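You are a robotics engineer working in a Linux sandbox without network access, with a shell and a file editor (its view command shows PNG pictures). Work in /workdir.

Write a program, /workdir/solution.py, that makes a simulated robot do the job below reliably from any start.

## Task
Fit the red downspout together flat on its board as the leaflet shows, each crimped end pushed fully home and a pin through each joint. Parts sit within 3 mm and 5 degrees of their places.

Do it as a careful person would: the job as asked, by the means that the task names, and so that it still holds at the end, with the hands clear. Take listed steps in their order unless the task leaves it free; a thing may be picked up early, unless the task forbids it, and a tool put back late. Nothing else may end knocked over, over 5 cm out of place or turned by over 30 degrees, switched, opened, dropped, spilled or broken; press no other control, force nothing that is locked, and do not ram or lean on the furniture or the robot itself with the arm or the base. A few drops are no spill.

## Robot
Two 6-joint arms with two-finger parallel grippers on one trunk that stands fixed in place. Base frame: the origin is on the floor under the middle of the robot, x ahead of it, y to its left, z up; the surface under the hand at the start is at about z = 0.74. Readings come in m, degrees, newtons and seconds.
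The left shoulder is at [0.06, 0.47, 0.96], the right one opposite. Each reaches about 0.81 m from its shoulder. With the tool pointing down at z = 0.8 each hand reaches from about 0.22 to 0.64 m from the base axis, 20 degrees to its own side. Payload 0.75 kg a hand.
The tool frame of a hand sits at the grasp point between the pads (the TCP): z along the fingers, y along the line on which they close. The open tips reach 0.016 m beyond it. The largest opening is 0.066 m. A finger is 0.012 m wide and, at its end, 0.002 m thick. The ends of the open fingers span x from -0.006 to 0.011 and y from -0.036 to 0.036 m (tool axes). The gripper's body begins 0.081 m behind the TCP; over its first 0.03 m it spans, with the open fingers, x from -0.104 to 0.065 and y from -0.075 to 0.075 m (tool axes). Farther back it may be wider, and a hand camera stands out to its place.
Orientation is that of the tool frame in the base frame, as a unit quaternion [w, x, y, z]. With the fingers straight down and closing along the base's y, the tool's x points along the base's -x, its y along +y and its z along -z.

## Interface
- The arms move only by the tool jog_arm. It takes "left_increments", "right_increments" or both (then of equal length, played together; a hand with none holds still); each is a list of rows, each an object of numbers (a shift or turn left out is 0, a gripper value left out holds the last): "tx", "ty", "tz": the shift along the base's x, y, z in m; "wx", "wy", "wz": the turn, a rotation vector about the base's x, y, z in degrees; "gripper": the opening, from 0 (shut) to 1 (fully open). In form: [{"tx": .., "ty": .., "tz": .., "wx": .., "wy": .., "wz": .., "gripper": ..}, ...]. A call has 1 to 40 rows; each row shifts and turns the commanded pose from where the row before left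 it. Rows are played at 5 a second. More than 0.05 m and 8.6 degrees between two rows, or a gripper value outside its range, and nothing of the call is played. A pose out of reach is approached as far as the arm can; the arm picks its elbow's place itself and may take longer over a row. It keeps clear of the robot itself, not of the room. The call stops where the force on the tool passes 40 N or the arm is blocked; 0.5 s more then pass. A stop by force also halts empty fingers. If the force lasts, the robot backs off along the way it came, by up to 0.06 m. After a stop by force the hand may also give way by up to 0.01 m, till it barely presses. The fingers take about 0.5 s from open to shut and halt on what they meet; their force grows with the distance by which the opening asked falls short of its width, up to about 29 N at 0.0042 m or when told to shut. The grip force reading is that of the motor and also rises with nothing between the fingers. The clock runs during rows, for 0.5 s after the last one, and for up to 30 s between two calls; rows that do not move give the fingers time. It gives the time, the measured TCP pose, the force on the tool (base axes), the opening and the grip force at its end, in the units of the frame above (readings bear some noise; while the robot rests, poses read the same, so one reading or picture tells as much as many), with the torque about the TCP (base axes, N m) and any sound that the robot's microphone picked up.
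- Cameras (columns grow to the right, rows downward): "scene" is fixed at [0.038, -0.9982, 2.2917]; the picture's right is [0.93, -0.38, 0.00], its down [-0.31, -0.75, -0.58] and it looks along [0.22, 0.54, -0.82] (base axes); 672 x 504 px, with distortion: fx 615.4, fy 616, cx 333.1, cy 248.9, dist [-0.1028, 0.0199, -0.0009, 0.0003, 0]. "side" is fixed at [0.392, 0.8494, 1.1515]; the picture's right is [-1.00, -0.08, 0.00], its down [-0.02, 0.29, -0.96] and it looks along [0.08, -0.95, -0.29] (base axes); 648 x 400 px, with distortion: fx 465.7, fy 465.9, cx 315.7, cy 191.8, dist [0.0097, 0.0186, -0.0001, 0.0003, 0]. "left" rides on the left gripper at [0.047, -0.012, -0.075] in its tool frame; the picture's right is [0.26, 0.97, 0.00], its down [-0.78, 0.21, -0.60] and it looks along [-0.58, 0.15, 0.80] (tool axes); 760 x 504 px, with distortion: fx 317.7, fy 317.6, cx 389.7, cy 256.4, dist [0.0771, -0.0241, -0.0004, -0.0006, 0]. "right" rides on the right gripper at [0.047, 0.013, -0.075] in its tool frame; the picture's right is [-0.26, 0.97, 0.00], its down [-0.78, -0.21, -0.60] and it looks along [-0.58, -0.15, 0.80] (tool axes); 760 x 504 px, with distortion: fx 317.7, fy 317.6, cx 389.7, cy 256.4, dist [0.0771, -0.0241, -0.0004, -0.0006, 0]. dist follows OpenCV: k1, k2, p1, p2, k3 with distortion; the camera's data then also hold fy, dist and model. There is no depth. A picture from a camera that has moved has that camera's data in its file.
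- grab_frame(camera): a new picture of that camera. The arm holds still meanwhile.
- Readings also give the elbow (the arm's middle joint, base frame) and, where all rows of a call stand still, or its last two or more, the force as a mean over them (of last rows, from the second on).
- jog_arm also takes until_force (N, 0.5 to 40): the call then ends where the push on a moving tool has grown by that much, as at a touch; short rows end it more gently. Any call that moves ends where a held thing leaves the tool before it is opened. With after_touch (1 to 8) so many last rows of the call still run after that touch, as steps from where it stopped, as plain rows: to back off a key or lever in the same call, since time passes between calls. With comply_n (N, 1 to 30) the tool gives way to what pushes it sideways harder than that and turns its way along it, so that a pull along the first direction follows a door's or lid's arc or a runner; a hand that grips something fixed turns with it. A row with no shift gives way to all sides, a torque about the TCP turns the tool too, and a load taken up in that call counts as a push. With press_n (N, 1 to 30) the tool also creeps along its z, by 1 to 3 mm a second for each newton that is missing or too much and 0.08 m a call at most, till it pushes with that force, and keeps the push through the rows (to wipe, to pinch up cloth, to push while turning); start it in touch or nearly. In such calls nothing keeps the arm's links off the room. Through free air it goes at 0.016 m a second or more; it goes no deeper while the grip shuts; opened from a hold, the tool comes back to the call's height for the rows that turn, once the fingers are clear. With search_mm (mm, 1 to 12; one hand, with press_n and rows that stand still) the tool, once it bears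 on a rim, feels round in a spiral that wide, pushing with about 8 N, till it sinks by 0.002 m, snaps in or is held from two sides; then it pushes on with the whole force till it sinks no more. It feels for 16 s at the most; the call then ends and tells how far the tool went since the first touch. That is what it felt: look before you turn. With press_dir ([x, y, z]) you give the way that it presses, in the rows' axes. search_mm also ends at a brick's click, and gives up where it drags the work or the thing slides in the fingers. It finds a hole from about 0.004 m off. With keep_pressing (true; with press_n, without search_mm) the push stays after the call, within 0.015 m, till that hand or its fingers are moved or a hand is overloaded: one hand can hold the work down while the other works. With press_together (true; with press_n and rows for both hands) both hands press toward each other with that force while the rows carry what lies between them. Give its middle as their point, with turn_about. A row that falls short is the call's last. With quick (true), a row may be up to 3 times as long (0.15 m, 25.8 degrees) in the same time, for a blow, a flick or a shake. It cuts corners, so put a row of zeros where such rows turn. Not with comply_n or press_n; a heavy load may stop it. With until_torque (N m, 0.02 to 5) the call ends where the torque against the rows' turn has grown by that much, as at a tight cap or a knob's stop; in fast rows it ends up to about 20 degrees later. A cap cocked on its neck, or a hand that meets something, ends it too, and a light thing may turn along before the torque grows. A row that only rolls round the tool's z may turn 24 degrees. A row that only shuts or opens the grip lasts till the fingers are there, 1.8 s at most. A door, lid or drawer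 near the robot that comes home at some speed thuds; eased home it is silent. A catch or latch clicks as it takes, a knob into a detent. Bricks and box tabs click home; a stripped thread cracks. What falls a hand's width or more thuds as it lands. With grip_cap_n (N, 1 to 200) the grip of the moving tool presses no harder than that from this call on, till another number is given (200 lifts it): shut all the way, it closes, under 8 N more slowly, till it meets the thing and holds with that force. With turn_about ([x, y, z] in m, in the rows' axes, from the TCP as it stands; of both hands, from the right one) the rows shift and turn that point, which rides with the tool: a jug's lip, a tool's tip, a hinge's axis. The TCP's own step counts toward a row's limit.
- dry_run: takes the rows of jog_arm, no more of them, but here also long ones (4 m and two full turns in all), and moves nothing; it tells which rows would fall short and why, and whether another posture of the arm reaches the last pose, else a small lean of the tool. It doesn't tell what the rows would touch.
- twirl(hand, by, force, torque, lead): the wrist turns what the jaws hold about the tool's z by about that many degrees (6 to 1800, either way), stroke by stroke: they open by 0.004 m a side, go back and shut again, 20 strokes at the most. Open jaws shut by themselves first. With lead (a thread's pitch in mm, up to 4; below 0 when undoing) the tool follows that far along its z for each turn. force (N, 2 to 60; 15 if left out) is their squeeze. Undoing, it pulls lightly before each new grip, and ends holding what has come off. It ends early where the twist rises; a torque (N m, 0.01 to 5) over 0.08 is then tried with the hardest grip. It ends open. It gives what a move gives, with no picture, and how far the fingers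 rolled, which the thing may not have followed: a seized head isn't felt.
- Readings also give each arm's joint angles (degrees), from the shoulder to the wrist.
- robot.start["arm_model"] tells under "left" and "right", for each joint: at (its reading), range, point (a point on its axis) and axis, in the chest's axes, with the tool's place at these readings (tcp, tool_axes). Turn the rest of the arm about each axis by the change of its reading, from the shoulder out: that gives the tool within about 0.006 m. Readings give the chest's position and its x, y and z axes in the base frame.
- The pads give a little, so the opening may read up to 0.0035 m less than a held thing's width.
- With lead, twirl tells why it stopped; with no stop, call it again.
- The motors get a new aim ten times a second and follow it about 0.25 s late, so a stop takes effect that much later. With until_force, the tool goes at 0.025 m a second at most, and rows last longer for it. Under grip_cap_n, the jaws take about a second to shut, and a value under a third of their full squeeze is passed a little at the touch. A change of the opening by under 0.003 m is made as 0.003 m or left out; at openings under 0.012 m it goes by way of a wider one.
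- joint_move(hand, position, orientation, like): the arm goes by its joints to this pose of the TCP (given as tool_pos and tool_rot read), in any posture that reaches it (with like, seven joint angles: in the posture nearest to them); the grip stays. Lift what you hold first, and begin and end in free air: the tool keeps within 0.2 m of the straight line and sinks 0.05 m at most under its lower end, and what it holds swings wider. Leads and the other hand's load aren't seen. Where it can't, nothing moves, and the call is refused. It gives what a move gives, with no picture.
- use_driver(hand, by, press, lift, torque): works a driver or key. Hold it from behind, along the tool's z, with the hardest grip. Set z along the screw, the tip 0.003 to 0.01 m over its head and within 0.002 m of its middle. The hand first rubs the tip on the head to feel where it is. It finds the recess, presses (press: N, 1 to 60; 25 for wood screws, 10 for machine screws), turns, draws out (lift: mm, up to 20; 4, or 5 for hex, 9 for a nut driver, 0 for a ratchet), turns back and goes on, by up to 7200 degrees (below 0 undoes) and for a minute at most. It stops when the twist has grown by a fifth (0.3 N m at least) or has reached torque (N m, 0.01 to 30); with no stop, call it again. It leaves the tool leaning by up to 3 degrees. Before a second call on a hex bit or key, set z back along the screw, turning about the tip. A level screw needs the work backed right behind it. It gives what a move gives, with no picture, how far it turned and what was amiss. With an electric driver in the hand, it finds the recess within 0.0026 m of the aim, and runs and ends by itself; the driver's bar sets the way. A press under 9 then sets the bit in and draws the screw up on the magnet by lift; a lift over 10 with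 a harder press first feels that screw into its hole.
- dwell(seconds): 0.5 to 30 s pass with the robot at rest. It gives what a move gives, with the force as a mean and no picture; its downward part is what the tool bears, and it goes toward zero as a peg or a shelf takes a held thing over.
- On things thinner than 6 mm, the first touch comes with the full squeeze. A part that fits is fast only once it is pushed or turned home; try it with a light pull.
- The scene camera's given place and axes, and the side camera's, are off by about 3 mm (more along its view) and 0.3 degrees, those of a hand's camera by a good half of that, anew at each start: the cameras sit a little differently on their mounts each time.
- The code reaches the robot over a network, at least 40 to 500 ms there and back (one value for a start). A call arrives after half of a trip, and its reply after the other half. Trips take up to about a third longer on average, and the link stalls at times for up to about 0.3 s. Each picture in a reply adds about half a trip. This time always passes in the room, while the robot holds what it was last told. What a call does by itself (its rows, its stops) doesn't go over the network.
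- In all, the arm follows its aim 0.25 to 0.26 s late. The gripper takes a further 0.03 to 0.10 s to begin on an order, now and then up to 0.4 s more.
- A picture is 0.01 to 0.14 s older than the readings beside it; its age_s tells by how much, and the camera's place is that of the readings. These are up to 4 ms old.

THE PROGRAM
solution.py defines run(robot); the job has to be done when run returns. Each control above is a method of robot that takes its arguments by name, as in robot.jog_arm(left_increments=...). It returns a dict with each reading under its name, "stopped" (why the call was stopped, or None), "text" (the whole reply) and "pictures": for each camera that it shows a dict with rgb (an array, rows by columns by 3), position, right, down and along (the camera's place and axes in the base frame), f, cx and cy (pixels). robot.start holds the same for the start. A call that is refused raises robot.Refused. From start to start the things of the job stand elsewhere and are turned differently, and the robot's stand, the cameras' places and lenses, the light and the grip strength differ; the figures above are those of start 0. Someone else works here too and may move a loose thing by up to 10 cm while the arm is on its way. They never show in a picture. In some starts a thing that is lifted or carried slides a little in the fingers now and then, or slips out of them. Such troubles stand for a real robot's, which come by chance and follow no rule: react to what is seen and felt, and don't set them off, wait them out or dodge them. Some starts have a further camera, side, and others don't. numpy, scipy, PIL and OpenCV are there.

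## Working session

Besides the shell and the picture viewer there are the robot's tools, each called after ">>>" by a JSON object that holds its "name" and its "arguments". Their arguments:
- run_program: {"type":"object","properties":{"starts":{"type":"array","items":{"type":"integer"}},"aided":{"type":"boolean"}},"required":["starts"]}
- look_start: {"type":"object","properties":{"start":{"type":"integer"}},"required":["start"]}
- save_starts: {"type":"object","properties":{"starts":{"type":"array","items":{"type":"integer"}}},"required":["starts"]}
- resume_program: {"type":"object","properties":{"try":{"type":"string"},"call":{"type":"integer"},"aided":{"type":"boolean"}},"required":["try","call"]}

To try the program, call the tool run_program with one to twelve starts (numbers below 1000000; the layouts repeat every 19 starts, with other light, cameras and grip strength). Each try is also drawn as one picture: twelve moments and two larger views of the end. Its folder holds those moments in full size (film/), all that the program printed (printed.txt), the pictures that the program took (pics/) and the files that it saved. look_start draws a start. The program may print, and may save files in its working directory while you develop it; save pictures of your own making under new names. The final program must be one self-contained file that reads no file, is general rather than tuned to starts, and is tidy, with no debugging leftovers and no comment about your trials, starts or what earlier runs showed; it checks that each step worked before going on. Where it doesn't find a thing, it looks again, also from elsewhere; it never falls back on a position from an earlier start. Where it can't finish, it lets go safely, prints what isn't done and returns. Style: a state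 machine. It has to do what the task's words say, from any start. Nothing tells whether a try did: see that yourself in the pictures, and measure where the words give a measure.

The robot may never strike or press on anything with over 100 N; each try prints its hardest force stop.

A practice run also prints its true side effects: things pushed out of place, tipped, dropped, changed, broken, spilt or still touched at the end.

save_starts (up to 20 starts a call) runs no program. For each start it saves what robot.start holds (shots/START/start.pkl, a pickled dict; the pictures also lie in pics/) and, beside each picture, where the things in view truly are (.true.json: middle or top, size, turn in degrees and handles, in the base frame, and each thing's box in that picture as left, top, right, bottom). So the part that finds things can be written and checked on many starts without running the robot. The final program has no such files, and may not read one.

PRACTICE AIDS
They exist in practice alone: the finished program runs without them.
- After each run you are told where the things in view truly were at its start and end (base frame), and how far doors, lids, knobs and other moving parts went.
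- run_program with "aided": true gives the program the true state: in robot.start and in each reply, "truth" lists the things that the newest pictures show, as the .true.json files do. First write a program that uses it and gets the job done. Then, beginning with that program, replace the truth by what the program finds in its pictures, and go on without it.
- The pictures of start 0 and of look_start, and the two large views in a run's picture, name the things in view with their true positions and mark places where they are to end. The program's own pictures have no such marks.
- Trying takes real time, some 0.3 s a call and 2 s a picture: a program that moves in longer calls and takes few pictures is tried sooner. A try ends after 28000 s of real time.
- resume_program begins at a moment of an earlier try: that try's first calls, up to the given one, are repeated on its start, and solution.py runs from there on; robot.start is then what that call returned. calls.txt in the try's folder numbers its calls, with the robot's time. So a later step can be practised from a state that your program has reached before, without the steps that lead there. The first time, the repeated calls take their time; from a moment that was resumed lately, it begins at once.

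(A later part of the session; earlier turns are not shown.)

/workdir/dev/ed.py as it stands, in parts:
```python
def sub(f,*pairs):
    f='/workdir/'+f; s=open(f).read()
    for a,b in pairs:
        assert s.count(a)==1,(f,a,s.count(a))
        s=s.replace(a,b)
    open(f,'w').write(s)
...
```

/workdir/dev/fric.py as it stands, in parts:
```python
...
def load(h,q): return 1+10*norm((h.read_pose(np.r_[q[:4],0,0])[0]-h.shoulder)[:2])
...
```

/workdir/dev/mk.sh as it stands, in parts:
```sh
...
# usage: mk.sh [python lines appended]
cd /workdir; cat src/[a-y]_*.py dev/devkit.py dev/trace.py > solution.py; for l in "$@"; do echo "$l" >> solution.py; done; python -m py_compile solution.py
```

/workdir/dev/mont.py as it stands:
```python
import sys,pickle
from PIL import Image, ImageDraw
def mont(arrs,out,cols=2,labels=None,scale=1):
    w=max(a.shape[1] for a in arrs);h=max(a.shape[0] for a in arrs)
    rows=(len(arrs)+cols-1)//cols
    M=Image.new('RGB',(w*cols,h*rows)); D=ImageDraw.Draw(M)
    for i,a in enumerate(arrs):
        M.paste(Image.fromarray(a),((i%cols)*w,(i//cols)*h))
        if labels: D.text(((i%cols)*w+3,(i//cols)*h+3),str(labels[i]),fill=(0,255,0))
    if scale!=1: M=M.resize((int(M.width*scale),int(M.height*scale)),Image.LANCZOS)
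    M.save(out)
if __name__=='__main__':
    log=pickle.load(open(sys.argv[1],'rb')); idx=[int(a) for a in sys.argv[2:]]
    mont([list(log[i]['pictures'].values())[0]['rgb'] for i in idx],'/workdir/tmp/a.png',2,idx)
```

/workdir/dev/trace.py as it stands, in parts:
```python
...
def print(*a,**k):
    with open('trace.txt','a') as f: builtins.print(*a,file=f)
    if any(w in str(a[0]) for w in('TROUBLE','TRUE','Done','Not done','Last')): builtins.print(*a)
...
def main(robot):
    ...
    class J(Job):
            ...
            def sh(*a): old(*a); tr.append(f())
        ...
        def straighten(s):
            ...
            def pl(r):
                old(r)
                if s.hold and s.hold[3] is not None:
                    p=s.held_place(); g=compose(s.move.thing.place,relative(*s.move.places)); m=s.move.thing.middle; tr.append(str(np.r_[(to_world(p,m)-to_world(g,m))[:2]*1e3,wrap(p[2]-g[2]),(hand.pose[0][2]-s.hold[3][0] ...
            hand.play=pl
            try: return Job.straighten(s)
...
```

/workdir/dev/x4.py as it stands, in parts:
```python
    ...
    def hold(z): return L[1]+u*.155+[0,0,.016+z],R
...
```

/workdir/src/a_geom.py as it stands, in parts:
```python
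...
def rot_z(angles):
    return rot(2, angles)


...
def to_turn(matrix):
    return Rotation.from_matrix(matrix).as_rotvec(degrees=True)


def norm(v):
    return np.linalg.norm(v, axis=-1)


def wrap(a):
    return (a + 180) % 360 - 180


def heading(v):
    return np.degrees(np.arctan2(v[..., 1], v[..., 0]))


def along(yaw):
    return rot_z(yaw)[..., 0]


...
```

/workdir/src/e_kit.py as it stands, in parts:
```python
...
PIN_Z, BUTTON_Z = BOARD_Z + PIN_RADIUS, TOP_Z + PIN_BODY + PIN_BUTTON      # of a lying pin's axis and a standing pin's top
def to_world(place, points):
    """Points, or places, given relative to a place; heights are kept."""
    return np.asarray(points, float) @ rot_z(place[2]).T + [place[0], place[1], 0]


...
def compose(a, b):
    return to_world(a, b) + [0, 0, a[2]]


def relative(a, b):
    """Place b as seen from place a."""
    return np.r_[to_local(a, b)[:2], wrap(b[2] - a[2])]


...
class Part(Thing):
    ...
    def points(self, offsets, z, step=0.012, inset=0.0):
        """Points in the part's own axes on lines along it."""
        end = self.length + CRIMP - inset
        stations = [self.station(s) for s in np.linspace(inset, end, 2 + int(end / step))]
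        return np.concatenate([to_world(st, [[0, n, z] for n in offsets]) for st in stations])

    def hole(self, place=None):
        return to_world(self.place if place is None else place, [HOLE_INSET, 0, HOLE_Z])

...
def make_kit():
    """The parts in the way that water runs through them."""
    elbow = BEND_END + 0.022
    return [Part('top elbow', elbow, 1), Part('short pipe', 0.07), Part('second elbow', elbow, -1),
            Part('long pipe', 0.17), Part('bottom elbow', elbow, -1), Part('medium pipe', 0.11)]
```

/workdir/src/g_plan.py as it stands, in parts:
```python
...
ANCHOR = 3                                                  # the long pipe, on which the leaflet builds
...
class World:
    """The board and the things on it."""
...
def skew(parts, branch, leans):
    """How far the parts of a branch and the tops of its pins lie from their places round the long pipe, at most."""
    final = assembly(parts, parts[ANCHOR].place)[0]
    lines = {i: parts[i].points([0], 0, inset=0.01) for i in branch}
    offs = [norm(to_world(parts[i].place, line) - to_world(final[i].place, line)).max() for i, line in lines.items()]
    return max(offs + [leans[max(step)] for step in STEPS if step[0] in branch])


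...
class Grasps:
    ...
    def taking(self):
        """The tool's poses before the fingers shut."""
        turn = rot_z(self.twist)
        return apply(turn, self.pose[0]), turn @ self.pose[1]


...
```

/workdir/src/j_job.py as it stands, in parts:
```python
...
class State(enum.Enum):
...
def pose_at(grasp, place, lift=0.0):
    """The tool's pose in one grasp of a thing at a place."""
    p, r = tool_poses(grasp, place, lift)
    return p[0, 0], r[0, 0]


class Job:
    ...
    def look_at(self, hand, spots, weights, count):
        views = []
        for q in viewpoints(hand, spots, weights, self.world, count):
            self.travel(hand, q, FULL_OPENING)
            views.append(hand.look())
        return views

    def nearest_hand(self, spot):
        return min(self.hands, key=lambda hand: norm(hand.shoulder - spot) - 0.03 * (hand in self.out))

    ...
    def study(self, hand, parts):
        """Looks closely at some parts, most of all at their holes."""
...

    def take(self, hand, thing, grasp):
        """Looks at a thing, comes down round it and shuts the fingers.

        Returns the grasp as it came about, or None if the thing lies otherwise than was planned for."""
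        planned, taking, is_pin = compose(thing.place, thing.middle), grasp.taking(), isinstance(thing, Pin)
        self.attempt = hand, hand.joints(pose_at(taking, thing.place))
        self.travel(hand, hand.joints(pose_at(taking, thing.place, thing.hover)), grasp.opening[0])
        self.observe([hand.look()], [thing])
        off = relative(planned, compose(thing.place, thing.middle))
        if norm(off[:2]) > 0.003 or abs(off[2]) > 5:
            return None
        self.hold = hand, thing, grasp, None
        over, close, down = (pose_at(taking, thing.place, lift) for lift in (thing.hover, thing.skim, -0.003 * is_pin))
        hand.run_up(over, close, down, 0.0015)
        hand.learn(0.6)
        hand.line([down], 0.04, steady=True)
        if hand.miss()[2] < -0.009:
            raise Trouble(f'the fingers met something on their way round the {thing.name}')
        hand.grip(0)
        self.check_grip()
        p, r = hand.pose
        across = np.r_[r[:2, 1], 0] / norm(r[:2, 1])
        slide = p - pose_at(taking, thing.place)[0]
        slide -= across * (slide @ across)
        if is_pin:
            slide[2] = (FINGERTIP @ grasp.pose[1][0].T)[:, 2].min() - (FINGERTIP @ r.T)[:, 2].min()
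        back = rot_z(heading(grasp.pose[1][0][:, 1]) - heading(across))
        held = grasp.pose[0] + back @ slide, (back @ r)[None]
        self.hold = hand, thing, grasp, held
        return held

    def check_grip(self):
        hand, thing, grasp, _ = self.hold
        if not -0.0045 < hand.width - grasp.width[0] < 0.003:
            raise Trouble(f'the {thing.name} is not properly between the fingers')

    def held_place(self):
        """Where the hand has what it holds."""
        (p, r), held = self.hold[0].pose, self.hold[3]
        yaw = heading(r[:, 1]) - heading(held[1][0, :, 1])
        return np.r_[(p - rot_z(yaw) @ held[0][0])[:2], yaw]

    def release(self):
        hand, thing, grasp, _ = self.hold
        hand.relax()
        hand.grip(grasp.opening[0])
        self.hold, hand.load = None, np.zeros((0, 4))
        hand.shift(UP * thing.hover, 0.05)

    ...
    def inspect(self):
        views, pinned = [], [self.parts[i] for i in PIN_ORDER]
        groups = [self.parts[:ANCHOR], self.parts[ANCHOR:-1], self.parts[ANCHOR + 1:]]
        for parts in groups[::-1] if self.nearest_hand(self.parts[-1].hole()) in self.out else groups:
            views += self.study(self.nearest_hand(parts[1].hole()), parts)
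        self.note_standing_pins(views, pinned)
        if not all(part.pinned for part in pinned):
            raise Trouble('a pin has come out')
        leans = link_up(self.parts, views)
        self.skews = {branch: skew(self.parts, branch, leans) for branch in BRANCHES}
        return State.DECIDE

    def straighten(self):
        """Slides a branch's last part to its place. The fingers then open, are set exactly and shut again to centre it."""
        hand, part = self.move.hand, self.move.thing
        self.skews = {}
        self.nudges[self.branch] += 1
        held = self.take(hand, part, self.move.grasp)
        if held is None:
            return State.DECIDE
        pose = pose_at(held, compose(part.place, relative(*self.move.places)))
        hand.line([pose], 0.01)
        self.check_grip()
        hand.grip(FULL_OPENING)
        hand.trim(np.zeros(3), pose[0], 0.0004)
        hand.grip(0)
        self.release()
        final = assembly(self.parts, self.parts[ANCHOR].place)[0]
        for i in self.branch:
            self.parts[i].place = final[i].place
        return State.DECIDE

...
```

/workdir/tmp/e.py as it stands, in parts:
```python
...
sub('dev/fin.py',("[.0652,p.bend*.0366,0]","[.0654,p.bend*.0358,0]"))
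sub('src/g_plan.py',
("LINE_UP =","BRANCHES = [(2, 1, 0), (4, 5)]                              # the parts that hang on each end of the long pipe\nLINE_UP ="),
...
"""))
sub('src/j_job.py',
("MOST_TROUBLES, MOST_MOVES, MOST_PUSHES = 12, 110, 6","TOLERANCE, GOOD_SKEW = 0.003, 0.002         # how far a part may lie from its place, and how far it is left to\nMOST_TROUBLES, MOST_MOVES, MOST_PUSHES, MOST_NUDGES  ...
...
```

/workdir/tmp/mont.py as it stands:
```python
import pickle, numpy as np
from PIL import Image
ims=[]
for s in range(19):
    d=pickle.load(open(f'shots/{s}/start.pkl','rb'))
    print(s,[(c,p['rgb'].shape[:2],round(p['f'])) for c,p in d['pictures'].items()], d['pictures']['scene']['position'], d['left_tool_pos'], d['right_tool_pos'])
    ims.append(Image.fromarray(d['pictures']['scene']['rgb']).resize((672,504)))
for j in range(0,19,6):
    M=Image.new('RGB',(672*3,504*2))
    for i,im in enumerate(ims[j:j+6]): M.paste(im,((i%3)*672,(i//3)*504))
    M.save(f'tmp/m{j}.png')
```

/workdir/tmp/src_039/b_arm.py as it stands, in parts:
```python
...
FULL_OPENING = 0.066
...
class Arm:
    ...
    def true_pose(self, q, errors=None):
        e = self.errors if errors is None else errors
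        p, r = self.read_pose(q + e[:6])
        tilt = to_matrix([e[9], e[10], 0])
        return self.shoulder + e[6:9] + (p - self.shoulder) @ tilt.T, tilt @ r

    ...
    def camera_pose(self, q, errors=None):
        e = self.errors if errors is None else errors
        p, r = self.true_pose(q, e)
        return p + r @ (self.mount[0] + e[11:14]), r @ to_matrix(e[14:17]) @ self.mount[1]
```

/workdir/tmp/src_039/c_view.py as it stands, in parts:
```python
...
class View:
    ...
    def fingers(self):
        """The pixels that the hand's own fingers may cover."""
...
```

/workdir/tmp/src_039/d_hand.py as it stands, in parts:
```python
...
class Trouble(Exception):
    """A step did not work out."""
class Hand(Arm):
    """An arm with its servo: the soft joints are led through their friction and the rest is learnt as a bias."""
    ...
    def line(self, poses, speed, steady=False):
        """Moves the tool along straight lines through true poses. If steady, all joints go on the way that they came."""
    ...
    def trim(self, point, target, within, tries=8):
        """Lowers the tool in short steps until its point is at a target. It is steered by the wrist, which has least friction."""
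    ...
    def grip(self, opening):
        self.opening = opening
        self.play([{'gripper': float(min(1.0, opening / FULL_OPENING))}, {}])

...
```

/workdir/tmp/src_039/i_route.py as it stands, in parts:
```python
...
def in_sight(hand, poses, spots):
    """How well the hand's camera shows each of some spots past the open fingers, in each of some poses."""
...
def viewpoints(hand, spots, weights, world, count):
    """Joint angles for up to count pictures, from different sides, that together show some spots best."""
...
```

```bash
cd /workdir; cat runs/043_start130/trace.txt; cat dev/devkit.py; cat dev/lib.py
```

```text
696 [0s] INSPECT 
     seen 704 C[0.5 0.9 0.6] moved[0. 0. 0.] M[-2.3  0.8  0.2] moved[-0.1 -0.   0.1]
     seen 710 L[ 0.5  0.7 -0.5] moved[ 0.  -0.1 -0. ] C[-0.4  1.3  0.2] moved[-0.  0. -0.]
     seen 720 B[ 1.4 -0.8  0.6] moved[-0.  0.  0.] S[ 1.  -0.6 -0. ] moved[ 0.  -0.   0.1] A[-0.   0.3  1.2] moved[-0.1  0.   0.1]
     standing [[1, 1, 1, 1, 1], [1, 1, 1, 1, 1], [1, 1, 1, 1, 1], [1, 1, 1, 1], [1, 1, 1, 1]]
     buttons r:M r:CM r:M r:CM r:C r:C l:SA l:SA l:SA l:SA leans C1.4 L0.0 A1.1 S0.8 M1.5 gaps 0.2 0.0 0.0 0.4 0.0
     skew 8.0 12.7 A[-1.5 -0.7  2. ] S[-3.1 -3.8  2.7] B[-5.1 -8.1  3. ] C[-2.2  0.6 -1.9] M[-4.1  4.3 -2.2] L [  0.5923   0.1446 273.1687] kinks [-2.  -0.8 -0.3 -1.9 -0.3]
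     true         A[-1.1  0.3  1. ] S[-1.9 -1.4  1.9] B[-3.5 -4.1  1.9] C[-3.4  0.3 -2.8] M[-6.4  5.3 -3.2] L [  0.5888   0.1457 -85.966 ] kinks [-1.  -0.9  0.  -2.8 -0.3] tilts [0, 0, 0, 0, 0]
721 [89s] STRAIGHTEN M right lean0 tw0 tilt0 w57/66 lift0.0 cost0.1 [  0.537  -0.127 195.97 ]->[  0.541  -0.128 198.169]
     seen 724 M[-3.   0.   0.4] moved[-0.9  0.  -0.1]
     held 727 [ 0.8 -0.  -1.2] [-0.1 -0.2  0. ] 0.0559
       nudge [-0.9  0.7 -0.  -0.1] [-0.  -0.2  0.1  0.2] [-0.3  0.2  0.1  0.4] [-0.5  0.2  0.   0.6] [1.  1.2 0.  0.1]
733 [151s] INSPECT 
     seen 739 C[-0.9  1.5  1. ] moved[-0.1  0.   0. ] M[-2.8  0.5 -0. ] moved[-0.1  0.1 -0.1]
     seen 745 L[-0.4  1.6 -0.4] moved[ 0.   0.1 -0.1] C[-1.   1.   0.9] moved[ 0.  -0.1 -0. ]
     seen 754 B[ 1.3 -0.7  0.6] moved[-0.  0. -0.] S[ 1.7 -0.3 -0.2] moved[0.  0.  0.1] A[-0.5  0.4  1.4] moved[ 0.  -0.   0.1]
     standing [[1, 1, 1, 1, 1, 1], [1, 1], [1, 1, 1, 1], [1, 1, 1, 1], [1, 1, 1, 1, 1]]
     buttons r:CM r:M r:CM r:C r:CM r:M l:SA l:SA l:SA l:SA leans C1.1 L0.0 A1.1 S0.7 M1.5 gaps 0.0 0.0 0.0 0.0 0.0
     skew 1.5 13.1 A[-1.7 -1.   2.3] S[-3.6 -4.3  2.6] B[-5.5 -8.4  2.9] C[-0.4  0.1 -0.3] M[-0.7  0.6 -0.3] L [  0.5928   0.1454 273.2199] kinks [-2.3 -0.3 -0.3 -0.3  0.1]
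     true         A[-1.   0.2  1. ] S[-1.8 -1.5  1.9] B[-3.4 -4.   1.8] C[-1.4  0.1 -1.2] M[-2.9  1.7 -1. ] L [  0.5888   0.1459 -85.909 ] kinks [-1.  -0.9  0.  -1.2  0.2] tilts [0, 0, 0, 0, 0]
755 [224s] STRAIGHTEN B left lean0 tw0 tilt0 w57/66 lift0.0 cost2.1 [  0.359   0.331 276.091]->[  0.368   0.341 273.22 ]
     seen 757 B[ 1.3 -1.7  0.2] moved[-1.4 -1.2 -0.4]
     held 760 [-0.1 -0.4  0.2] [-0.1  0.2  0. ] 0.0564
       nudge [-1.2 -0.4  0.1 -0.1] [-1.  -0.5  0.   0. ] [-0.6 -0.6  0.   0.1] [ 0.4  0.5 -0.1  0. ] [ 0.9 -0.8 -0.   0.2] [-0.1 -0.2 -0.   0.2] [-0.1 -0.3 -0.   0.3] [-0.2 -0.2 -0.   0.3] [-0.3 -0.2 -0.   0.3]
770 [283s] INSPECT 
     seen 778 B[ 1.6 -1.4  0.6] moved[-0. -0.  0.] S[ 1.2 -0.8  0.6] moved[-0. -0.  0.] A[ 2.5 -0.4  0.3] moved[ 0.1  0.1 -0.1]
     seen 785 L[-0.4  1.9 -0.4] moved[-0.   0.   0.1] C[-0.6  1.4  0.7] moved[0. 0. 0.]
     seen 791 C[-0.4  1.8  0.5] moved[ 0.1 -0.1  0. ] M[-3.  -0.7  0.9] moved[-0.1 -0.   0. ]
     standing [[1, 1, 1, 1, 1, 1], [1, 1, 1, 1], [1, 1, 1, 1], [1, 1, 1, 1], [1, 1, 1, 1, 1]]
     buttons l:SA l:SAL l:SA l:SA r:C r:CM r:M r:CM r:CM r:CM leans C0.4 L0.7 A0.4 S0.4 M0.8 gaps 0.1 0.0 0.0 0.0 0.0
     skew 2.9 3.2 A[ 0.4  0.4 -0.6] S[ 1.   1.2 -0.6] B[ 1.4  2.2 -0.6] C[-1.4  0.5 -1.2] M[-2.2  1.5 -0.3] L [  0.5918   0.1446 273.7734] kinks [ 0.6  0.   0.  -1.2  0.9]
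     true         A[ 0.3  0.8 -0.8] S[ 0.8  1.8 -1. ] B[ 1.4  3.5 -1.2] C[-1.5  0.2 -1.2] M[-2.9  1.7 -1. ] L [  0.5888   0.1459 -85.9038] kinks [ 0.8  0.2  0.2 -1.2  0.2] tilts [0, 0, 0, 0, 0]
792 [345s] STRAIGHTEN M right lean0 tw0 tilt0 w57/66 lift0.0 cost0.1 [  0.541  -0.128 198.522]->[  0.543  -0.129 198.773]
     seen 794 M[-3.3 -0.3  0.2] moved[-0.7  0.2 -0.9]
     held 797 [ 0.9 -0.   1.2] [ 0.2 -0.1 -0. ] 0.0559
       nudge [0.1 1.1 0.2 2.7] [0.3 1.5 0.2 2.6] [-1.7 -1.4 -0.1 -2. ] [ 0.7  0.1 -0.1 -1.3] [-0.2 -0.2  0.1  0.3] [-0.8 -0.1  0.   0.8] [-0.6  0.1  0.   0.4] [-1.   0.1 -0.   0.5]
806 [409s] INSPECT 
     seen 812 C[-1.6  1.1  1.2] moved[-0.1  0.2 -0. ] M[-2.2  0.2  0.3] moved[-0.1  0.  -0. ]
     seen 818 L[-2.3  0.6 -0.1] moved[-0.   0.2 -0.1] C[-1.9  0.4  1.4] moved[ 0. -0.  0.]
     seen 827 B[ 1.  -0.5  1.1] moved[ 0.  -0.   0.1] S[-3.7 -0.6  0.1] moved[ 0. -0.  0.] A[-1.5  1.1  0.1] moved[ 0.1  0.1 -0.2]
     standing [[1, 1, 1, 1, 1, 1], [1, 1], [1, 1, 1, 1], [1, 1, 1, 1], [1, 1, 1, 1, 1]]
     buttons r:CM r:M r:CM r:M r:C r:CM l:SA l:SA l:SA l:SA leans C0.7 L0.0 A0.5 S0.3 M0.7 gaps 0.0 0.0 0.3 0.0 0.0
     skew 3.0 2.1 A[ 0.1  0.  -0.1] S[ 0.1  0.2 -0.3] B[-0.8 -0.2  1.1] C[-1.   0.4 -0.8] M[-1.7  1.7 -0.7] L [  0.5961   0.144  273.4569] kinks [ 0.1  0.2 -1.4 -0.8  0.1]
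     true         A[-0.2  0.5  0.3] S[-0.6  0.2  0.4] B[-1.9 -0.7  0.6] C[-0.6 -0.2 -0.6] M[-1.4  0.9 -0.6] L [  0.5935   0.1454 -86.4323] kinks [-0.3 -0.1 -0.3 -0.6  0. ] tilts [0, 0, 0, 0, 0]
828 [486s] STRAIGHTEN M right lean0 tw0 tilt0 w57/66 lift0.0 cost0.1 [  0.544  -0.128 197.765]->[  0.546  -0.129 198.457]
     seen 831 M[-2.5 -0.1  0.2] moved[-0.7 -0.1 -0.1]
     held 835 [-1.2 -0.   1.9] [-0.   0.3 -0. ] 0.0559
       nudge [1.4 1.  0.  2.4] [1.8 0.6 0.1 2.3] [ 0.1 -0.  -0.   0.7] [0.9 0.5 0.  0.6] [1.2 0.9 0.  0.8] [2.  1.5 0.  1. ]
842 [551s] INSPECT 
     seen 848 C[-0.   1.4  0. ] moved[-0.   0.1 -0. ] M[-2.2  0.2  0.4] moved[-0.1  0.  -0. ]
     seen 854 L[-0.1 -1.4  0.6] moved[-0.1  0.   0. ] C[-0.3  1.   0.1] moved[0. 0. 0.]
     seen 863 B[ 0.8 -0.3  0.7] moved[-0.  0. -0.] S[ 0.4 -0.5  0.1] moved[ 0.  -0.1  0.1] A[ 0.7 -0.1  0.5] moved[-0.2  0.1 -0. ]
     standing [[1, 1, 1, 1, 1, 1], [1, 1, 1, 1], [1, 1, 1, 1], [1, 1, 1, 1], [1, 1, 1, 1, 1]]
     buttons r:CM r:M r:CM r:M r:C r:CM l:SA l:SA l: l:SA leans C0.8 L0.0 A0.7 S0.4 M0.4 gaps 0.0 0.0 0.2 0.0 0.0
     skew 4.3 1.8 A[ 0.2  0.1 -0.3] S[ 0.5  0.8 -1. ] B[0.5 1.6 0.2] C[-1.   0.4 -0.8] M[-2.   2.3 -1.3] L [  0.5966   0.1445 274.122 ] kinks [ 0.3  0.7 -1.2 -0.8 -0.5]
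     true         A[-0.5  0.7  0.1] S[-0.7  0.8 -0.2] B[-1.6  0.9  0. ] C[-0.4  0.  -0.4] M[-1.7  1.6 -1.2] L [  0.5946   0.146  -85.8004] kinks [-0.1  0.3 -0.2 -0.4 -0.8] tilts [0, 0, 0, 0, 0]
864 [620s] LEAVE 
Not done: the end with the medium pipe lies 4.3 mm from its place.
TRUE seams [1.3 1.3 0. ] [-0.1  0.6  0. ] [1.4 0.7 0. ] [-0.5  0.2  0. ] [ 0.9  0.  -1. ]
import pickle,os,sys,time
np.set_printoptions(precision=4,suppress=True,linewidth=200)
class Spy:
    """counts calls, keeps replies"""
    def __init__(s,robot): s._r=robot; s.start=robot.start; s.Refused=robot.Refused; s.n=0; s.truth=robot.start.get('truth'); s.log=[]
    def __getattr__(s,k):
        f=getattr(s._r,k)
        def g(**kw):
            r=f(**kw); s.n+=1
            if r.get('truth'): s.truth=r['truth']
            s.log.append((s.n,k,kw,{a:b for a,b in r.items() if a!='pictures'})); s.last=r
            return r
        return g
def anchor(views,board):
    """my world <- true world, by the dev map"""
    sys.path.insert(0,'/workdir/dev'); import grain,__main__; __main__.Map=grain.Map
    m=pickle.load(open('/workdir/dev/map.pkl','rb')); B=(board['centre'][0],board['centre'][1],board['yaw']+90); out=[]
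    for v in views:
        c=grain.Cam(dict(rgb=v.rgb,f=v.lens[0,0],fy=v.lens[1,1],cx=v.lens[0,2],cy=v.lens[1,2],dist=v.dist,position=v.place,right=v.axes[:,0],down=v.axes[:,1],along=v.axes[:,2]))
        grain.to_board(c,B); ncc,_=m.search(c,yaws=(-1.5,0,1.5),tilts=(0,),rng=10)
        if ncc<.7: continue
        R=rot_z(B[2])@c.R; t=rot_z(B[2])@c.t+[B[0],B[1],0]; D=v.axes@R.T; o=np.r_[B[:2],.752]
        out.append(np.r_[heading(D[:,0]),(v.place+D@(o-t))[:2]])
    a=np.median(out,0); return a[0],np.r_[a[1:],0]-rot_z(a[0])@[B[0],B[1],0]
def save_rig(rig,name,**kw):
    pickle.dump(([{k:v for k,v in h.__dict__.items() if k!='robot'} for h in rig.hands],kw),open(name,'wb')); print('saved',name,'at call',rig.robot.n)
def load_rig(robot,name):
    rig=Rig(robot); hs,kw=pickle.load(open(name,'rb'))
    for h,d in zip(rig.hands,hs): h.__dict__.update(d)
    return rig,kw
def say(rig,h,tag=''):
    g=h.true_pose(h.goal); p=h.pose; r=rig.reply
    extra=[l for l in r['text'].split('\n') if not l.startswith(('time_s','left_','right_','chest','left joints allow','right joints allow'))]
    print(rig.robot.n,tag,h.side[0],p[0],'err',((p[0]-g[0])*1e3).round(1),to_turn(p[1]@g[1].T).round(1),'F',h.force.round(1),'w',h.width,r[h.side+'_gripper_force'],r['stopped'] or '',extra or '')
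def things(robot,G):
    out=[]
    for t in robot.truth: out.append(dict(t,p=rot_z(G[0])@t['centre']+G[1],a=t.get('yaw',0)+G[0]))
    return out
def scene(rig,names=('pipe','elbow'),cam='scene'):
    rig.robot.grab_frame(camera=cam); print('   truth',rig.robot.n,[(t['name'].replace('red ','')[:5],*t['centre'],t['yaw'],t['tilt']) for t in rig.robot.truth if any(n in t['name'] for n in names)])
def centre_line(kind,s):
    """point and heading at arc length s"""
    if kind==0 or s<.04: return np.array([s,0,0]),0
    a=min(np.degrees((s-.04)/.055),75); e=max(0,s-.04-np.radians(75)*.055)
    return np.array([.04+.055*np.sin(np.radians(a)),kind*.055*(1-np.cos(np.radians(a))),0])+e*along(kind*a),kind*a
def part(t):
    if 'elbow' in t['name']:
        k=-1 if t['tilt']>90 else 1; m=t['p']-rot_z(t['a'])@[.0654,k*.0358,0]
    else: k=0; m=t['p']-along(t['a'])*t['size'][0]/2
    return k,m,t['a']
EL=.04+np.radians(75)*.055+.025
def run(robot):
    robot=Spy(robot)
    try: main(robot)
    finally: pickle.dump(robot.log,open('log.pkl','wb'))
def fresh_rig(robot,name):
    rig=Rig(robot); hs,kw=pickle.load(open(name,'rb'))
    for h,d in zip(rig.hands,hs): h.errors=d['errors']; h.command=h.aim(h.q,np.zeros(6))
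    return rig,kw
def true_places(T):
    out=[]
    for t in T:
        if 'red' in t['name'] and ('pipe' in t['name'] or 'elbow' in t['name']):
            k,m,a=part(t); out.append((k,t['size'][0],np.r_[m[:2],a]))
    return out
def true_of(p,place,T):
    c=[q for k,l,q in true_places(T) if k==p.bend and (k or abs(l-p.length-CRIMP)<.01)]
    return min(c,key=lambda q:np.linalg.norm(q[:2]-place[:2]))
def true_pins(T): return [np.r_[(t['p']-.005*along(t['a']+90))[:2],t['a']+90] for t in T if 'pin' in t['name'] and t['tilt']>45]
def fine_truth(T):
    """the pinned chain from the rounded true places of all parts and pins"""
    class R: truth=[t for t in T if 'yaw' in t and 'centre' in t and ('red' in t['name'] or 'sheet pin' in t['name'])]
    TT=things(R,(0,np.zeros(3))); P=true_places(TT); kit=make_kit()
    for i,p in enumerate(kit):
        c=[q for k,l,q in P if k==p.bend and (k or abs(l-p.length-CRIMP)<.01)]; p.place=max(c,key=lambda q:q[1]*(1 if i==2 else -1))
    pins=np.array([t['p'][:2] for t in TT if 'sheet pin' in t['name'] and t['tilt']<3])
    mid=lambda p:np.array([.0654,p.bend*.0358,0]) if p.bend else np.array([(p.length+CRIMP)/2,0,0])
    def chain(x):
        pl={ANCHOR:kit[3].place+x[:3]}
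        for n,(m,f) in enumerate(STEPS): pl[m]=home(kit,m,f,x[8+n]*1e-3,x[13+n]*1e-3,x[3+n],pl[f])
        return [pl[i] for i in range(6)]
    def res(x):
        pl=chain(x); r=[relative(compose(p.place,mid(p)),compose(q,mid(p)))/[.0004,.0004,.3] for p,q in zip(kit,pl)]
        for i in PIN_ORDER:
            d=pins-kit[i].hole(pl[i])[:2]; d0=norm(pins-kit[i].hole()[:2])
            if d0.min()<.005: r.append(d[d0.argmin()]/.0004)
        return np.r_[np.concatenate(r),(x[8:13]-.4)/.5,x[13:]/.4]
    x=least_squares(res,np.zeros(18),x_scale='jac').x
    for p,q in zip(kit,chain(x)): p.place=q
    return kit
import glob,pickle,json,sys,time
exec(''.join(open(f).read() for f in sorted(glob.glob('/workdir/src/[a-y]_*.py'))))
np.set_printoptions(precision=4,suppress=True,linewidth=200)
sys.path.insert(0,'/workdir/dev')
from mont import mont
from PIL import Image
exec(open('/workdir/dev/devkit.py').read())
def arms_of(f):
    hs,kw=pickle.load(open(f,'rb')); arms={}
    for d in hs: a=Arm(d['side']); a.errors=d['errors']; arms[d['side']]=a
    return arms,kw
def pic(f):
    j=json.load(open(f[:-4]+'.json')); j['rgb']=np.array(Image.open(f).convert('RGB')); j['position']=np.array(j['position']); return j
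def views_of(run,arms):
    return {f.split('/')[-1][:-4]:View(arms[f.split('_')[-1][:-4]],pic(f)) for f in sorted(glob.glob(f'/workdir/runs/{run}/pics/*.png')) if f.split('_')[-1][:-4] in arms and '/000_' not in f}
def show(v,k=2,g=.75): return (255*(cv2.resize(v.rgb,None,fx=k,fy=k,interpolation=cv2.INTER_CUBIC)/255.)**g).astype(np.uint8)
def draw(im,v,P,col=(0,255,255),k=2,r=1):
    for u in v.project(np.array(P).reshape(-1,3)):
        if abs(u).max()<5000: cv2.circle(im,(int(u[0]*k+(k-1)/2+.5),int(u[1]*k+(k-1)/2+.5)),r,col,-1)
def survey(run):
    arms,kw=arms_of(f'/workdir/runs/{run}/rig.pkl'); V=list(views_of(run,arms).values())
    if len(V)==19: V.pop(9)
    for v,(p,a) in zip(V,kw['poses']): v.place,v.axes=p,a
    class R: truth=kw.get('first',kw['truth'])
    return arms,V,things(R,kw['G'])
RUNS=[f'023_start{n}' for n in range(19,29)]
def jobstate(run,call):
    d,hs,ps,pins,out=pickle.load(open(f'/workdir/runs/{run}/job{call}.pkl','rb')); arms={}
    for x in hs: a=Arm(x['side']); a.errors=x['errors']; a.tint=x['tint']; arms[a.side]=a
    kit=make_kit()
    for p,x in zip(kit,ps): p.place,p.pinned=x
    return d,arms,kit,[Pin(p) for p in pins]
import functools
@functools.cache
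def getlog(run): return pickle.load(open(f'/workdir/runs/{run}/log.pkl','rb'))
@functools.cache
def picmap(run):
    """call number -> picture file"""
    log=getlog(run); calls=[n for n,k,kw,r in log if k=='grab_frame']
    fs=sorted(glob.glob(f'/workdir/runs/{run}/pics/*.png'),key=lambda f:int(f.split('/')[-1].split('_')[0]))
    fs=[f for f in fs if '/000_' not in f]
    return dict(zip(calls[::-1],fs[::-1]))
def view_at(run,call,arms):
    f=picmap(run)[call]; sd=f.split('_')[-1][:-4]
    arms[sd].width=[r[sd+'_width'] for n,k,kw,r in getlog(run) if (n<call or n==1) and sd+'_width' in r][-1]
    return View(arms[f.split('_')[-1][:-4]],pic(f))
def offjob(run,call):
    d,arms,kit,pins=jobstate(run,call); j=Job.__new__(Job); j.__dict__.update(d); j.hands=list(arms.values()); j.parts,j.pins=kit,pins; return j,arms
def truth_at(run,a,b,G):
    """things as last told between calls a and b"""
    out=[]
    for n,k,kw,r in pickle.load(open(f'/workdir/runs/{run}/log.pkl','rb')):
        if a<=n<=b and r.get('truth'):
            class R: truth=r['truth']
            for t in things(R,G): out=[o for o in out if not(o['name']==t['name'] and norm(o['p']-t['p'])<.02)]+[t]
    return out
def errs(j,T): return ' '.join('BSALCM'[i]+(str((relative(true_of(p,p.place,T),p.place)*[1e3,1e3,1]).round(1)) if p.place is not None else '-') for i,p in enumerate(j.parts))
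```

```bash
cd /workdir; cat > tmp/q6.py <<'E'
exec(open('/workdir/dev/lib.py').read())
import re,os
for run in sorted(glob.glob('runs/039_*')):
    run=os.path.basename(run)
    call=max(int(re.findall(r'job(\d+)',f)[0]) for f in glob.glob(f'runs/{run}/job*.pkl'))
    d,hs,ps,pins,out=pickle.load(open(f'/workdir/runs/{run}/job{call}.pkl','rb'))
    hands=[]
    for x in hs:
        h=Hand.__new__(Hand); h.__dict__.update(x); hands.append(h)
    kit=make_kit()
    for p,x in zip(kit,ps): p.place,p.pinned=x
    W=World(d['board'],kit)
    tops=np.array([np.r_[kit[i].hole()[:2],BUTTON_Z] for i in range(1,6)])
    print(run,kit[3].place)
    for h in hands:
        for pair in ([2,3],[1,2,3],[2,3,4]):
            qs=viewpoints(h,tops[pair],np.ones(len(pair)),W,2)
            s=''
            for q in qs:
                p,r=h.true_pose(q); sh=in_sight(h,(p[None],r[None]),tops)[0]; c=h.camera_pose(q)[0]
                cos=(c-tops)[:,2]/norm(c-tops)
                s+=' | '+' '.join('%s%.2f/%.2f'%('SALCM'[k],sh[k],cos[k]) for k in range(5) if sh[k]>0 and cos[k]>.72)
            print('  ',h.side[0],pair,s)
E
python tmp/q6.py
```

```text
039_start128 [  0.638    0.0449 269.0593]
   l [2, 3]  | L0.91/0.95 | L0.77/0.88
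   l [1, 2, 3]  | A0.92/0.96 L0.58/0.83 | A0.99/1.00 L0.67/0.83
   l [2, 3, 4]  | L0.90/0.95 | 
   r [2, 3]  | C0.89/0.94 | L0.50/0.86 C0.44/0.83
   r [1, 2, 3]  | C0.88/0.94 | A0.60/0.78
   r [2, 3, 4]  | C0.52/0.77 M0.97/0.99 | C0.44/0.77 M0.96/0.98
039_start130 [  0.5922   0.1437 272.2798]
   l [2, 3]  | L1.00/1.00 | L0.92/0.95
   l [1, 2, 3]  | A0.97/0.99 L0.54/0.78 | A0.97/0.98 L0.47/0.78
   l [2, 3, 4]  | C0.76/0.87 M0.68/0.82 | L0.95/0.97 C0.46/0.77
   r [2, 3]  | C0.91/0.95 | C0.75/0.87
   r [1, 2, 3]  | C0.90/0.95 | 
   r [2, 3, 4]  | C0.70/0.85 M0.96/0.98 | L0.30/0.74 C0.73/0.93
039_start131 [  0.5841   0.0648 270.9731]
   l [2, 3]  | L0.93/0.97 | L0.80/0.90
   l [1, 2, 3]  | A0.90/0.95 L0.58/0.83 | L0.87/0.94
   l [2, 3, 4]  | L0.92/0.96 | C0.37/0.74 M0.41/0.76
   r [2, 3]  | C1.00/1.00 | C0.90/0.95
   r [1, 2, 3]  | L0.48/0.78 C0.94/0.98 | A0.59/0.77
   r [2, 3, 4]  | C0.52/0.77 M0.97/0.98 | C0.50/0.84 M0.51/0.85
039_start133 [  0.6376   0.0125 269.2226]
   l [2, 3]  | L0.78/0.88 | L0.44/0.93
   l [1, 2, 3]  | A0.78/0.89 | A0.90/0.95
   l [2, 3, 4]  | L0.72/0.84 | 
   r [2, 3]  | C0.99/1.00 | C0.88/0.94
   r [1, 2, 3]  | C0.81/0.94 | S0.45/0.84 A0.47/0.85 L0.48/0.86
   r [2, 3, 4]  | C0.48/0.84 M0.59/0.89 | C0.43/0.77 M0.96/0.98
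039_start134 [  0.5857   0.0595 270.0023]
   l [2, 3]  | L0.93/0.97 | L0.79/0.89
   l [1, 2, 3]  | A0.91/0.95 L0.57/0.83 | L0.87/0.93
   l [2, 3, 4]  | L0.91/0.96 | C0.37/0.74 M0.42/0.77
   r [2, 3]  | C1.00/1.00 | C0.91/0.95
   r [1, 2, 3]  | C0.83/0.95 | L0.68/0.83
   r [2, 3, 4]  | C0.49/0.85 M0.63/0.90 | C0.87/0.93 M0.77/0.87
039_start136 [  0.6475   0.0236 271.5973]
   l [2, 3]  | L0.79/0.89 | L0.45/0.93
   l [1, 2, 3]  | A0.73/0.86 | A0.90/0.95
   l [2, 3, 4]  | L0.73/0.85 | 
   r [2, 3]  | L0.70/0.85 C0.59/0.79 | C0.87/0.93
   r [1, 2, 3]  | A0.39/0.76 L0.34/0.73 | C0.86/0.93
   r [2, 3, 4]  | C0.43/0.76 M0.94/0.97 | C0.51/0.76 M0.96/0.98
039_start137 [  0.5887   0.0638 269.1911]
   l [2, 3]  | L0.94/0.97 | L0.80/0.89
   l [1, 2, 3]  | A0.90/0.95 L0.57/0.83 | L0.88/0.94
   l [2, 3, 4]  | L0.91/0.95 | C0.37/0.73 M0.44/0.77
   r [2, 3]  | C1.00/1.00 | C0.90/0.94
   r [1, 2, 3]  | L0.50/0.78 C0.95/0.97 | A0.59/0.76
   r [2, 3, 4]  | C0.50/0.76 M0.98/0.99 | L0.26/0.72 C0.42/0.81 M0.45/0.83
039_start139 [  0.6484   0.1639 267.1513]
   l [2, 3]  | L0.61/0.79 C0.70/0.84 | L0.87/0.93
   l [1, 2, 3]  | A0.60/0.93 L0.72/0.98 C0.24/0.74 | A0.98/0.99 L0.63/0.81
   l [2, 3, 4]  | L0.25/0.72 C0.49/0.86 M0.52/0.87 | L0.86/0.93
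   r [2, 3]  | C0.79/0.89 | C0.76/0.94
   r [1, 2, 3]  | C0.75/0.86 | L0.18/0.74 C0.49/0.95
   r [2, 3, 4]  | M0.95/0.97 | M0.89/0.95
039_start145 [  0.5843   0.0539 268.9908]
   l [2, 3]  | L0.93/0.97 | L0.79/0.89
   l [1, 2, 3]  | A0.90/0.95 L0.58/0.83 | L0.87/0.93
   l [2, 3, 4]  | L0.91/0.96 | C0.37/0.74 M0.43/0.77
   r [2, 3]  | C1.00/1.00 | C0.90/0.95
   r [1, 2, 3]  | C0.84/0.95 | L0.68/0.82
   r [2, 3, 4]  | C0.49/0.85 M0.63/0.90 | C0.87/0.94 M0.77/0.88
039_start146 [  0.5988   0.0721 270.3418]
   l [2, 3]  | L0.92/0.96 | L0.78/0.89
   l [1, 2, 3]  | A0.91/0.95 L0.58/0.83 | L0.86/0.93
   l [2, 3, 4]  | L0.91/0.96 | C0.37/0.74 M0.44/0.78
   r [2, 3]  | C1.00/1.00 | C0.90/0.95
   r [1, 2, 3]  | C0.90/0.95 | A0.58/0.77
   r [2, 3, 4]  | C0.49/0.85 M0.63/0.90 | C0.52/0.83 M1.00/1.00
```

```bash
cd /workdir; cat dev/ed.py; cat > tmp/e1.py <<'E'
import sys; sys.path.insert(0,'dev')
from ed import *
sub('src/j_job.py',
('''    def take(self, hand, thing, grasp):
        """Looks at a thing, comes down round it and shuts the fingers.

        Returns the grasp as it came about, or None if the thing lies otherwise than was planned for."""
''','''    def reach_round(self, hand, thing, grasp):
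        """Looks at a thing and comes down round it. Returns False if it lies otherwise than was planned for."""
'''),
('''        if norm(off[:2]) > 0.003 or abs(off[2]) > 5:
            return None
''','''        if norm(off[:2]) > 0.003 or abs(off[2]) > 5:
            return False
'''),
('''            raise Trouble(f'the fingers met something on their way round the {thing.name}')
        hand.grip(0)
        self.check_grip()
        p, r = hand.pose
        across = np.r_[r[:2, 1], 0] / norm(r[:2, 1])
        slide = p - pose_at(taking, thing.place)[0]
        slide -= across * (slide @ across)
        if is_pin:
''','''            raise Trouble(f'the fingers met something on their way round the {thing.name}')
        return True

    def take(self, hand, thing, grasp):
        """Takes hold of a thing. Returns the grasp as it came about, or None if the thing has to be planned for anew."""
        if not self.reach_round(hand, thing, grasp):
            return None
        hand.grip(0)
        self.check_grip()
        p, r = hand.pose
        across = np.r_[r[:2, 1], 0] / norm(r[:2, 1])
        slide = p - pose_at(grasp.taking(), thing.place)[0]
        slide -= across * (slide @ across)
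        if isinstance(thing, Pin):
'''),
('''        planned, taking, is_pin = compose(thing.place, thing.middle), grasp.taking(), isinstance(thing, Pin)
''','''        planned, taking = compose(thing.place, thing.middle), grasp.taking()
'''),
('''(thing.hover, thing.skim, -0.003 * is_pin))''','''(thing.hover, thing.skim, -0.003 * isinstance(thing, Pin)))'''),
('''        """Slides a branch's last part to its place. The fingers then open, are set exactly and shut again to centre it."""
        hand, part = self.move.hand, self.move.thing
        self.skews = {}
        self.nudges[self.branch] += 1
        held = self.take(hand, part, self.move.grasp)
        if held is None:
            return State.DECIDE
        pose = pose_at(held, compose(part.place, relative(*self.move.places)))
        hand.line([pose], 0.01)
        self.check_grip()
        hand.grip(FULL_OPENING)
        hand.trim(np.zeros(3), pose[0], 0.0004)
        hand.grip(0)
        self.release()
''','''        """Slides a branch's last part to its place; the open fingers are then set exactly and shut to centre it.
        A pipe only has to go sideways, and the open fingers push it there without dragging the rest along."""
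        hand, part, grasp = self.move.hand, self.move.thing, self.move.grasp
        self.skews = {}
        self.nudges[self.branch] += 1
        if not self.reach_round(hand, part, grasp):
            return State.DECIDE
        pose = pose_at(grasp.pose, compose(part.place, relative(*self.move.places)))
        hand.grip(0 if part.bend else FULL_OPENING)
        hand.line([pose], 0.01)
        hand.grip(FULL_OPENING)
        hand.trim(np.zeros(3), pose[0], 0.0004)
        hand.grip(0)
        self.check_grip()
        self.release()
'''),
('''            views += self.study(self.nearest_hand(parts[1].hole()), parts)
''','''            views += self.study(self.nearest_hand(parts[1].hole()), parts)
            if self.parts[ANCHOR] in parts:
                for part in parts:
                    views += self.look_at(self.nearest_hand(part.hole()), np.array([[*part.hole()[:2], BUTTON_Z]]), np.ones(1), 2)
'''),
)
sub('src/g_plan.py',
('''    lines = {i: parts[i].points([0], 0, inset=0.01) for i in branch}
    offs = [norm(to_world(parts[i].place, line) - to_world(final[i].place, line)).max() for i, line in lines.items()]
''','''    offs = [norm(to_world(parts[i].place, parts[i].middle) - to_world(final[i].place, parts[i].middle)) for i in branch]
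'''))
sub('dev/trace.py',
('''                if s.hold and s.hold[3] is not None:
                    p=s.held_place(); g=compose(s.move.thing.place,relative(*s.move.places)); m=s.move.thing.middle; tr.append(str(np.r_[(to_world(p,m)-to_world(g,m))[:2]*1e3,wrap(p[2]-g[2]),(hand.pose[0][2]-s.hold[3][0][0,2])*1e3].round(1)))
''','''                if s.hold:
                    g=pose_at(s.move.grasp.pose,compose(s.move.thing.place,relative(*s.move.places))); p=hand.pose; e=(p[0]-g[0])@rot_z(heading(g[1][:,1])-90)*1e3
                    if e[2]<20: tr.append('%s%.1f/%.1f/z%.1f/%.1f'%('o' if hand.width>.06 else 'S',*e,to_turn(p[1]@g[1].T)[2]))
'''))
E
python tmp/e1.py && bash dev/mk.sh "RESUME=('039_start130',696)"
```

```text
def sub(f,*pairs):
    f='/workdir/'+f; s=open(f).read()
    for a,b in pairs:
        assert s.count(a)==1,(f,a,s.count(a))
        s=s.replace(a,b)
    open(f,'w').write(s)
def between(f,a,b,new):
    f='/workdir/'+f; s=open(f).read(); assert s.count(a)==1,(a,s.count(a)); i=s.index(a); j=s.index(b,i) if b else len(s)
    open(f,'w').write(s[:i]+new+s[j:])
```

>>> {"name": "resume_program", "arguments": {"try": "039_start130", "call": 696, "aided": true}}

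```text
start 130: the program ran to its end; ended at 1997 s after 136 calls; force stops 0; side effects: none; picture: runs/044_start130/film.png
truly, at the start (base frame, m): red elbow middle [0.342, 0.368, 0.792], turned -62.0 degrees; short red pipe middle [0.444, 0.121, 0.792], turned -38.0 degrees; red elbow middle [0.532, 0.398, 0.792], turned -15.0 degrees; long red pipe middle [0.582, 0.016, 0.792], turned -90.0 degrees; red elbow middle [0.545, -0.305, 0.792], turned -90.0 degrees; medium red pipe middle [0.359, -0.224, 0.792], turned -52.0 degrees; sheet pin middle [0.522, -0.072, 0.758], turned -36.0 degrees; sheet pin middle [0.515, 0.211, 0.758], turned 162.0 degrees; sheet pin middle [0.365, 0.191, 0.758], turned 15.0 degrees; sheet pin middle [0.474, 0.203, 0.758], turned -137.0 degrees; sheet pin middle [0.338, -0.013, 0.758], turned -147.0 degrees; downspout kit board middle [0.447, 0.055, 0.755], turned -90.0 degrees
truly, at the end (base frame, m): red elbow middle [0.403, 0.278, 0.792], turned -87.0 degrees; short red pipe middle [0.484, 0.235, 0.792], turned -12.0 degrees; red elbow middle [0.562, 0.183, 0.792], turned -11.0 degrees; long red pipe middle [0.595, 0.046, 0.792], turned -87.0 degrees; red elbow middle [0.567, -0.092, 0.792], turned -87.0 degrees; medium red pipe middle [0.471, -0.149, 0.792], turned -163.0 degrees; sheet pin middle [0.6, -0.04, 0.838], turned 128.0 degrees; sheet pin middle [0.519, 0.228, 0.838], turned 93.0 degrees; sheet pin middle [0.59, 0.131, 0.838], turned 30.0 degrees; sheet pin middle [0.451, 0.242, 0.838], turned 84.0 degrees; sheet pin middle [0.522, -0.132, 0.838], turned 118.0 degrees
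Done: all five joints are pushed home and pinned; the parts lie within 2.2 mm of their places.
TRUE seams [ 1.1 -0.  -1. ] [0.1 0.  1. ] [ 0.3 -0.1  0. ] [-0.1  0.6  0. ] [ 1.1  0.7 -1. ]
```

```bash
cd /workdir; cat runs/044_start130/trace.txt
```

```text
696 [0s] INSPECT 
     seen 704 C[0.5 1.  0.5] moved[ 0.   0.1 -0. ] M[-2.2  0.8  0.2] moved[-0.  0.  0.]
     seen 710 L[ 0.4  0.7 -0.5] moved[ 0. -0. -0.] C[-0.1  1.1  0.3] moved[0. 0. 0.]
     seen 730 B[ 1.4 -0.8  0.5] moved[-0.  0. -0.] S[ 1.  -0.6 -0. ] moved[ 0.  -0.1  0.1] A[-0.7  0.2  1.5] moved[-0.1 -0.   0.1]
     standing [[1, 1, 1, 1, 1, 1, 1], [1, 1, 1, 1, 1, 1, 1], [1, 1, 1, 1, 1, 1], [1, 1, 1, 1, 1], [1, 1, 1, 1, 1]]
     buttons r:M r:CM r:M r:CM r:C r:C l:AL l:AL r:C r:CM l:SA l:SA l:SA l:SA leans C1.1 L0.1 A0.9 S0.6 M1.2 gaps 0.5 0.0 0.0 0.4 0.0
     skew 6.6 8.1 A[-1.2 -0.3  1.6] S[-2.6 -2.9  2.6] B[-4.3 -6.9  2.6] C[-2.5  0.6 -2.1] M[-4.6  4.7 -2.4] L [  0.5918   0.1444 273.3665] kinks [-1.6 -0.9 -0.1 -2.1 -0.4]
     true         A[-1.1  0.3  1. ] S[-1.9 -1.4  1.9] B[-3.5 -4.1  1.9] C[-3.4  0.3 -2.8] M[-6.4  5.3 -3.2] L [  0.5888   0.1457 -85.966 ] kinks [-1.  -0.9  0.  -2.8 -0.3] tilts [0, 0, 0, 0, 0]
731 [148s] STRAIGHTEN M right lean0 tw0 tilt0 w57/66 lift0.0 cost0.1 [  0.537  -0.127 195.927]->[  0.541  -0.129 198.367]
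     seen 734 M[-2.9  0.3  0.3] moved[-0.9 -0.  -0.2]
       nudge o-2.7/5.0/z0.8/-2.6 o-2.6/5.1/z1.0/-2.5 o0.6/1.5/z1.8/0.3 o0.7/1.4/z1.8/0.3 o-0.6/0.7/z0.4/0.0 o1.3/0.6/z0.4/0.2 o0.7/0.1/z-0.2/0.2 o0.2/-0.1/z-0.4/0.2 S-0.3/-0.2/z-0.4/0.2 S0.5/0.1/z0.2/0.2 o-0.5/0.1/z0.4/0.2
747 [220s] INSPECT 
     seen 753 C[-0.9  2.   0.5] moved[ 0.1 -0.1 -0. ] M[-2.3 -0.3  0.5] moved[ 0.1  0.  -0. ]
     seen 759 L[-0.9  0.9  0.1] moved[ 0.   0.1 -0.1] C[-0.8  1.7  0.5] moved[ 0. -0.  0.]
     seen 778 B[ 1.4 -0.9  0.6] moved[-0.  0. -0.] S[ 0.6 -0.7  0.1] moved[ 0. -0. -0.] A[-0.2  0.2  1.3] moved[-0.  -0.   0.1]
     standing [[1, 1, 1, 1, 1, 1, 1, 1], [1, 1, 1, 1], [1, 1, 1, 1, 1], [1, 1, 1, 1, 1], [1, 1, 1, 1, 1, 1]]
     buttons r:CM r:M r:CM r:C r:CM r:M l:AL l:AL r:C r:CM l:SA l:SA l:SA l:SA leans C0.9 L0.5 A0.8 S0.5 M1.1 gaps 0.8 0.0 0.0 0.0 0.0
     skew 2.3 9.5 A[-1.6 -0.   2. ] S[-3.3 -3.2  3. ] B[-5.4 -7.8  3.1] C[-0.9  0.3 -0.8] M[-1.6  1.6 -0.7] L [  0.5921   0.144  272.9983] kinks [-2.  -0.9 -0.1 -0.8  0.1]
     true         A[-1.8  0.2  1.8] S[-3.2 -2.5  2.6] B[-5.4 -6.3  2.6] C[-0.5 -0.5 -0.5] M[-1.6  0.8 -1. ] L [  0.589    0.1455 -86.7043] kinks [-1.8 -0.8  0.  -0.5 -0.5] tilts [0, 0, 0, 0, 0]
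779 [350s] STRAIGHTEN B left lean0 tw0 tilt0 w57/66 lift0.0 cost2.1 [  0.359   0.331 276.087]->[  0.368   0.341 272.998]
     seen 781 B[ 1.3 -1.8  0.4] moved[-1.4 -1.2 -0.2]
       nudge o-2.8/-8.3/z0.4/2.7 S-2.7/-8.5/z0.5/2.7 S-0.1/-1.3/z0.6/-0.1 o-0.1/-1.3/z0.8/-0.1 o-0.5/-1.0/z0.2/-0.3 o-0.4/0.6/z0.1/-0.4 o0.9/0.2/z0.1/-0.3 o0.5/-0.8/z0.2/-0.1 o0.1/-0.7/z0.2/-0.1 o-0.6/1.1/z0.4/-0.3 o0.8/-0.7/z0.2/-0.2 o0.6/-0.6/z0.1/-0.2 S0.9/-0.8/z0.0/-0.2 S0.6/-0.7/z0.1/-0.2 o0.6/-0.7/z0.2/-0.2
798 [437s] INSPECT 
     seen 806 B[ 1.1 -0.9 -0. ] moved[-0.  0. -0.] S[ 0.8 -0.7  0.6] moved[-0. -0.  0.] A[ 2.5  0.1 -0.7] moved[ 0.1  0.  -0. ]
     seen 813 L[0.  1.2 0. ] moved[0. 0. 0.] C[-0.2  1.2 -0.1] moved[0. 0. 0.]
     seen 829 C[ 0.4  1.8 -0.6] moved[-0.   0.   0.1] M[-2.6 -1.5  1.6] moved[-0.  -0.1  0. ]
     standing [[1, 1, 1, 1, 1, 1, 1, 1], [1, 1, 1, 1, 1], [1, 1, 1, 1, 1], [1, 1, 1, 1, 1], [1, 1, 1, 1, 1, 1]]
     buttons l:SA l:SAL l:SA l:SA r:C r:CM r:M l:L l:AL r:C r:CM r:CM r:CM r:CM leans C0.4 L0.4 A0.2 S0.4 M0.6 gaps 0.0 0.0 0.3 0.0 0.0
     skew 2.2 0.7 A[-0.2 -0.1  0.3] S[-0.3 -0.2 -0.5] B[-0.2  0.6 -0.5] C[-1.3  0.5 -1.1] M[-1.9  1.   0.2] L [  0.5921   0.1437 273.1013] kinks [-0.3  0.8 -0.  -1.1  1.3]
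     true         A[-0.4  0.2  0.7] S[-1.  -0.5 -0.2] B[-1.2 -0.1 -0.2] C[-0.1 -0.4 -0.3] M[-1.4  0.6 -0.9] L [  0.5895   0.1454 -86.8026] kinks [-0.7  0.9  0.  -0.3 -0.7] tilts [0, 0, 0, 0, 0]
830 [570s] LEAVE 
Done: all five joints are pushed home and pinned; the parts lie within 2.2 mm of their places.
TRUE seams [ 1.1 -0.  -1. ] [0.1 0.  1. ] [ 0.3 -0.1  0. ] [-0.1  0.6  0. ] [ 1.1  0.7 -1. ]
```

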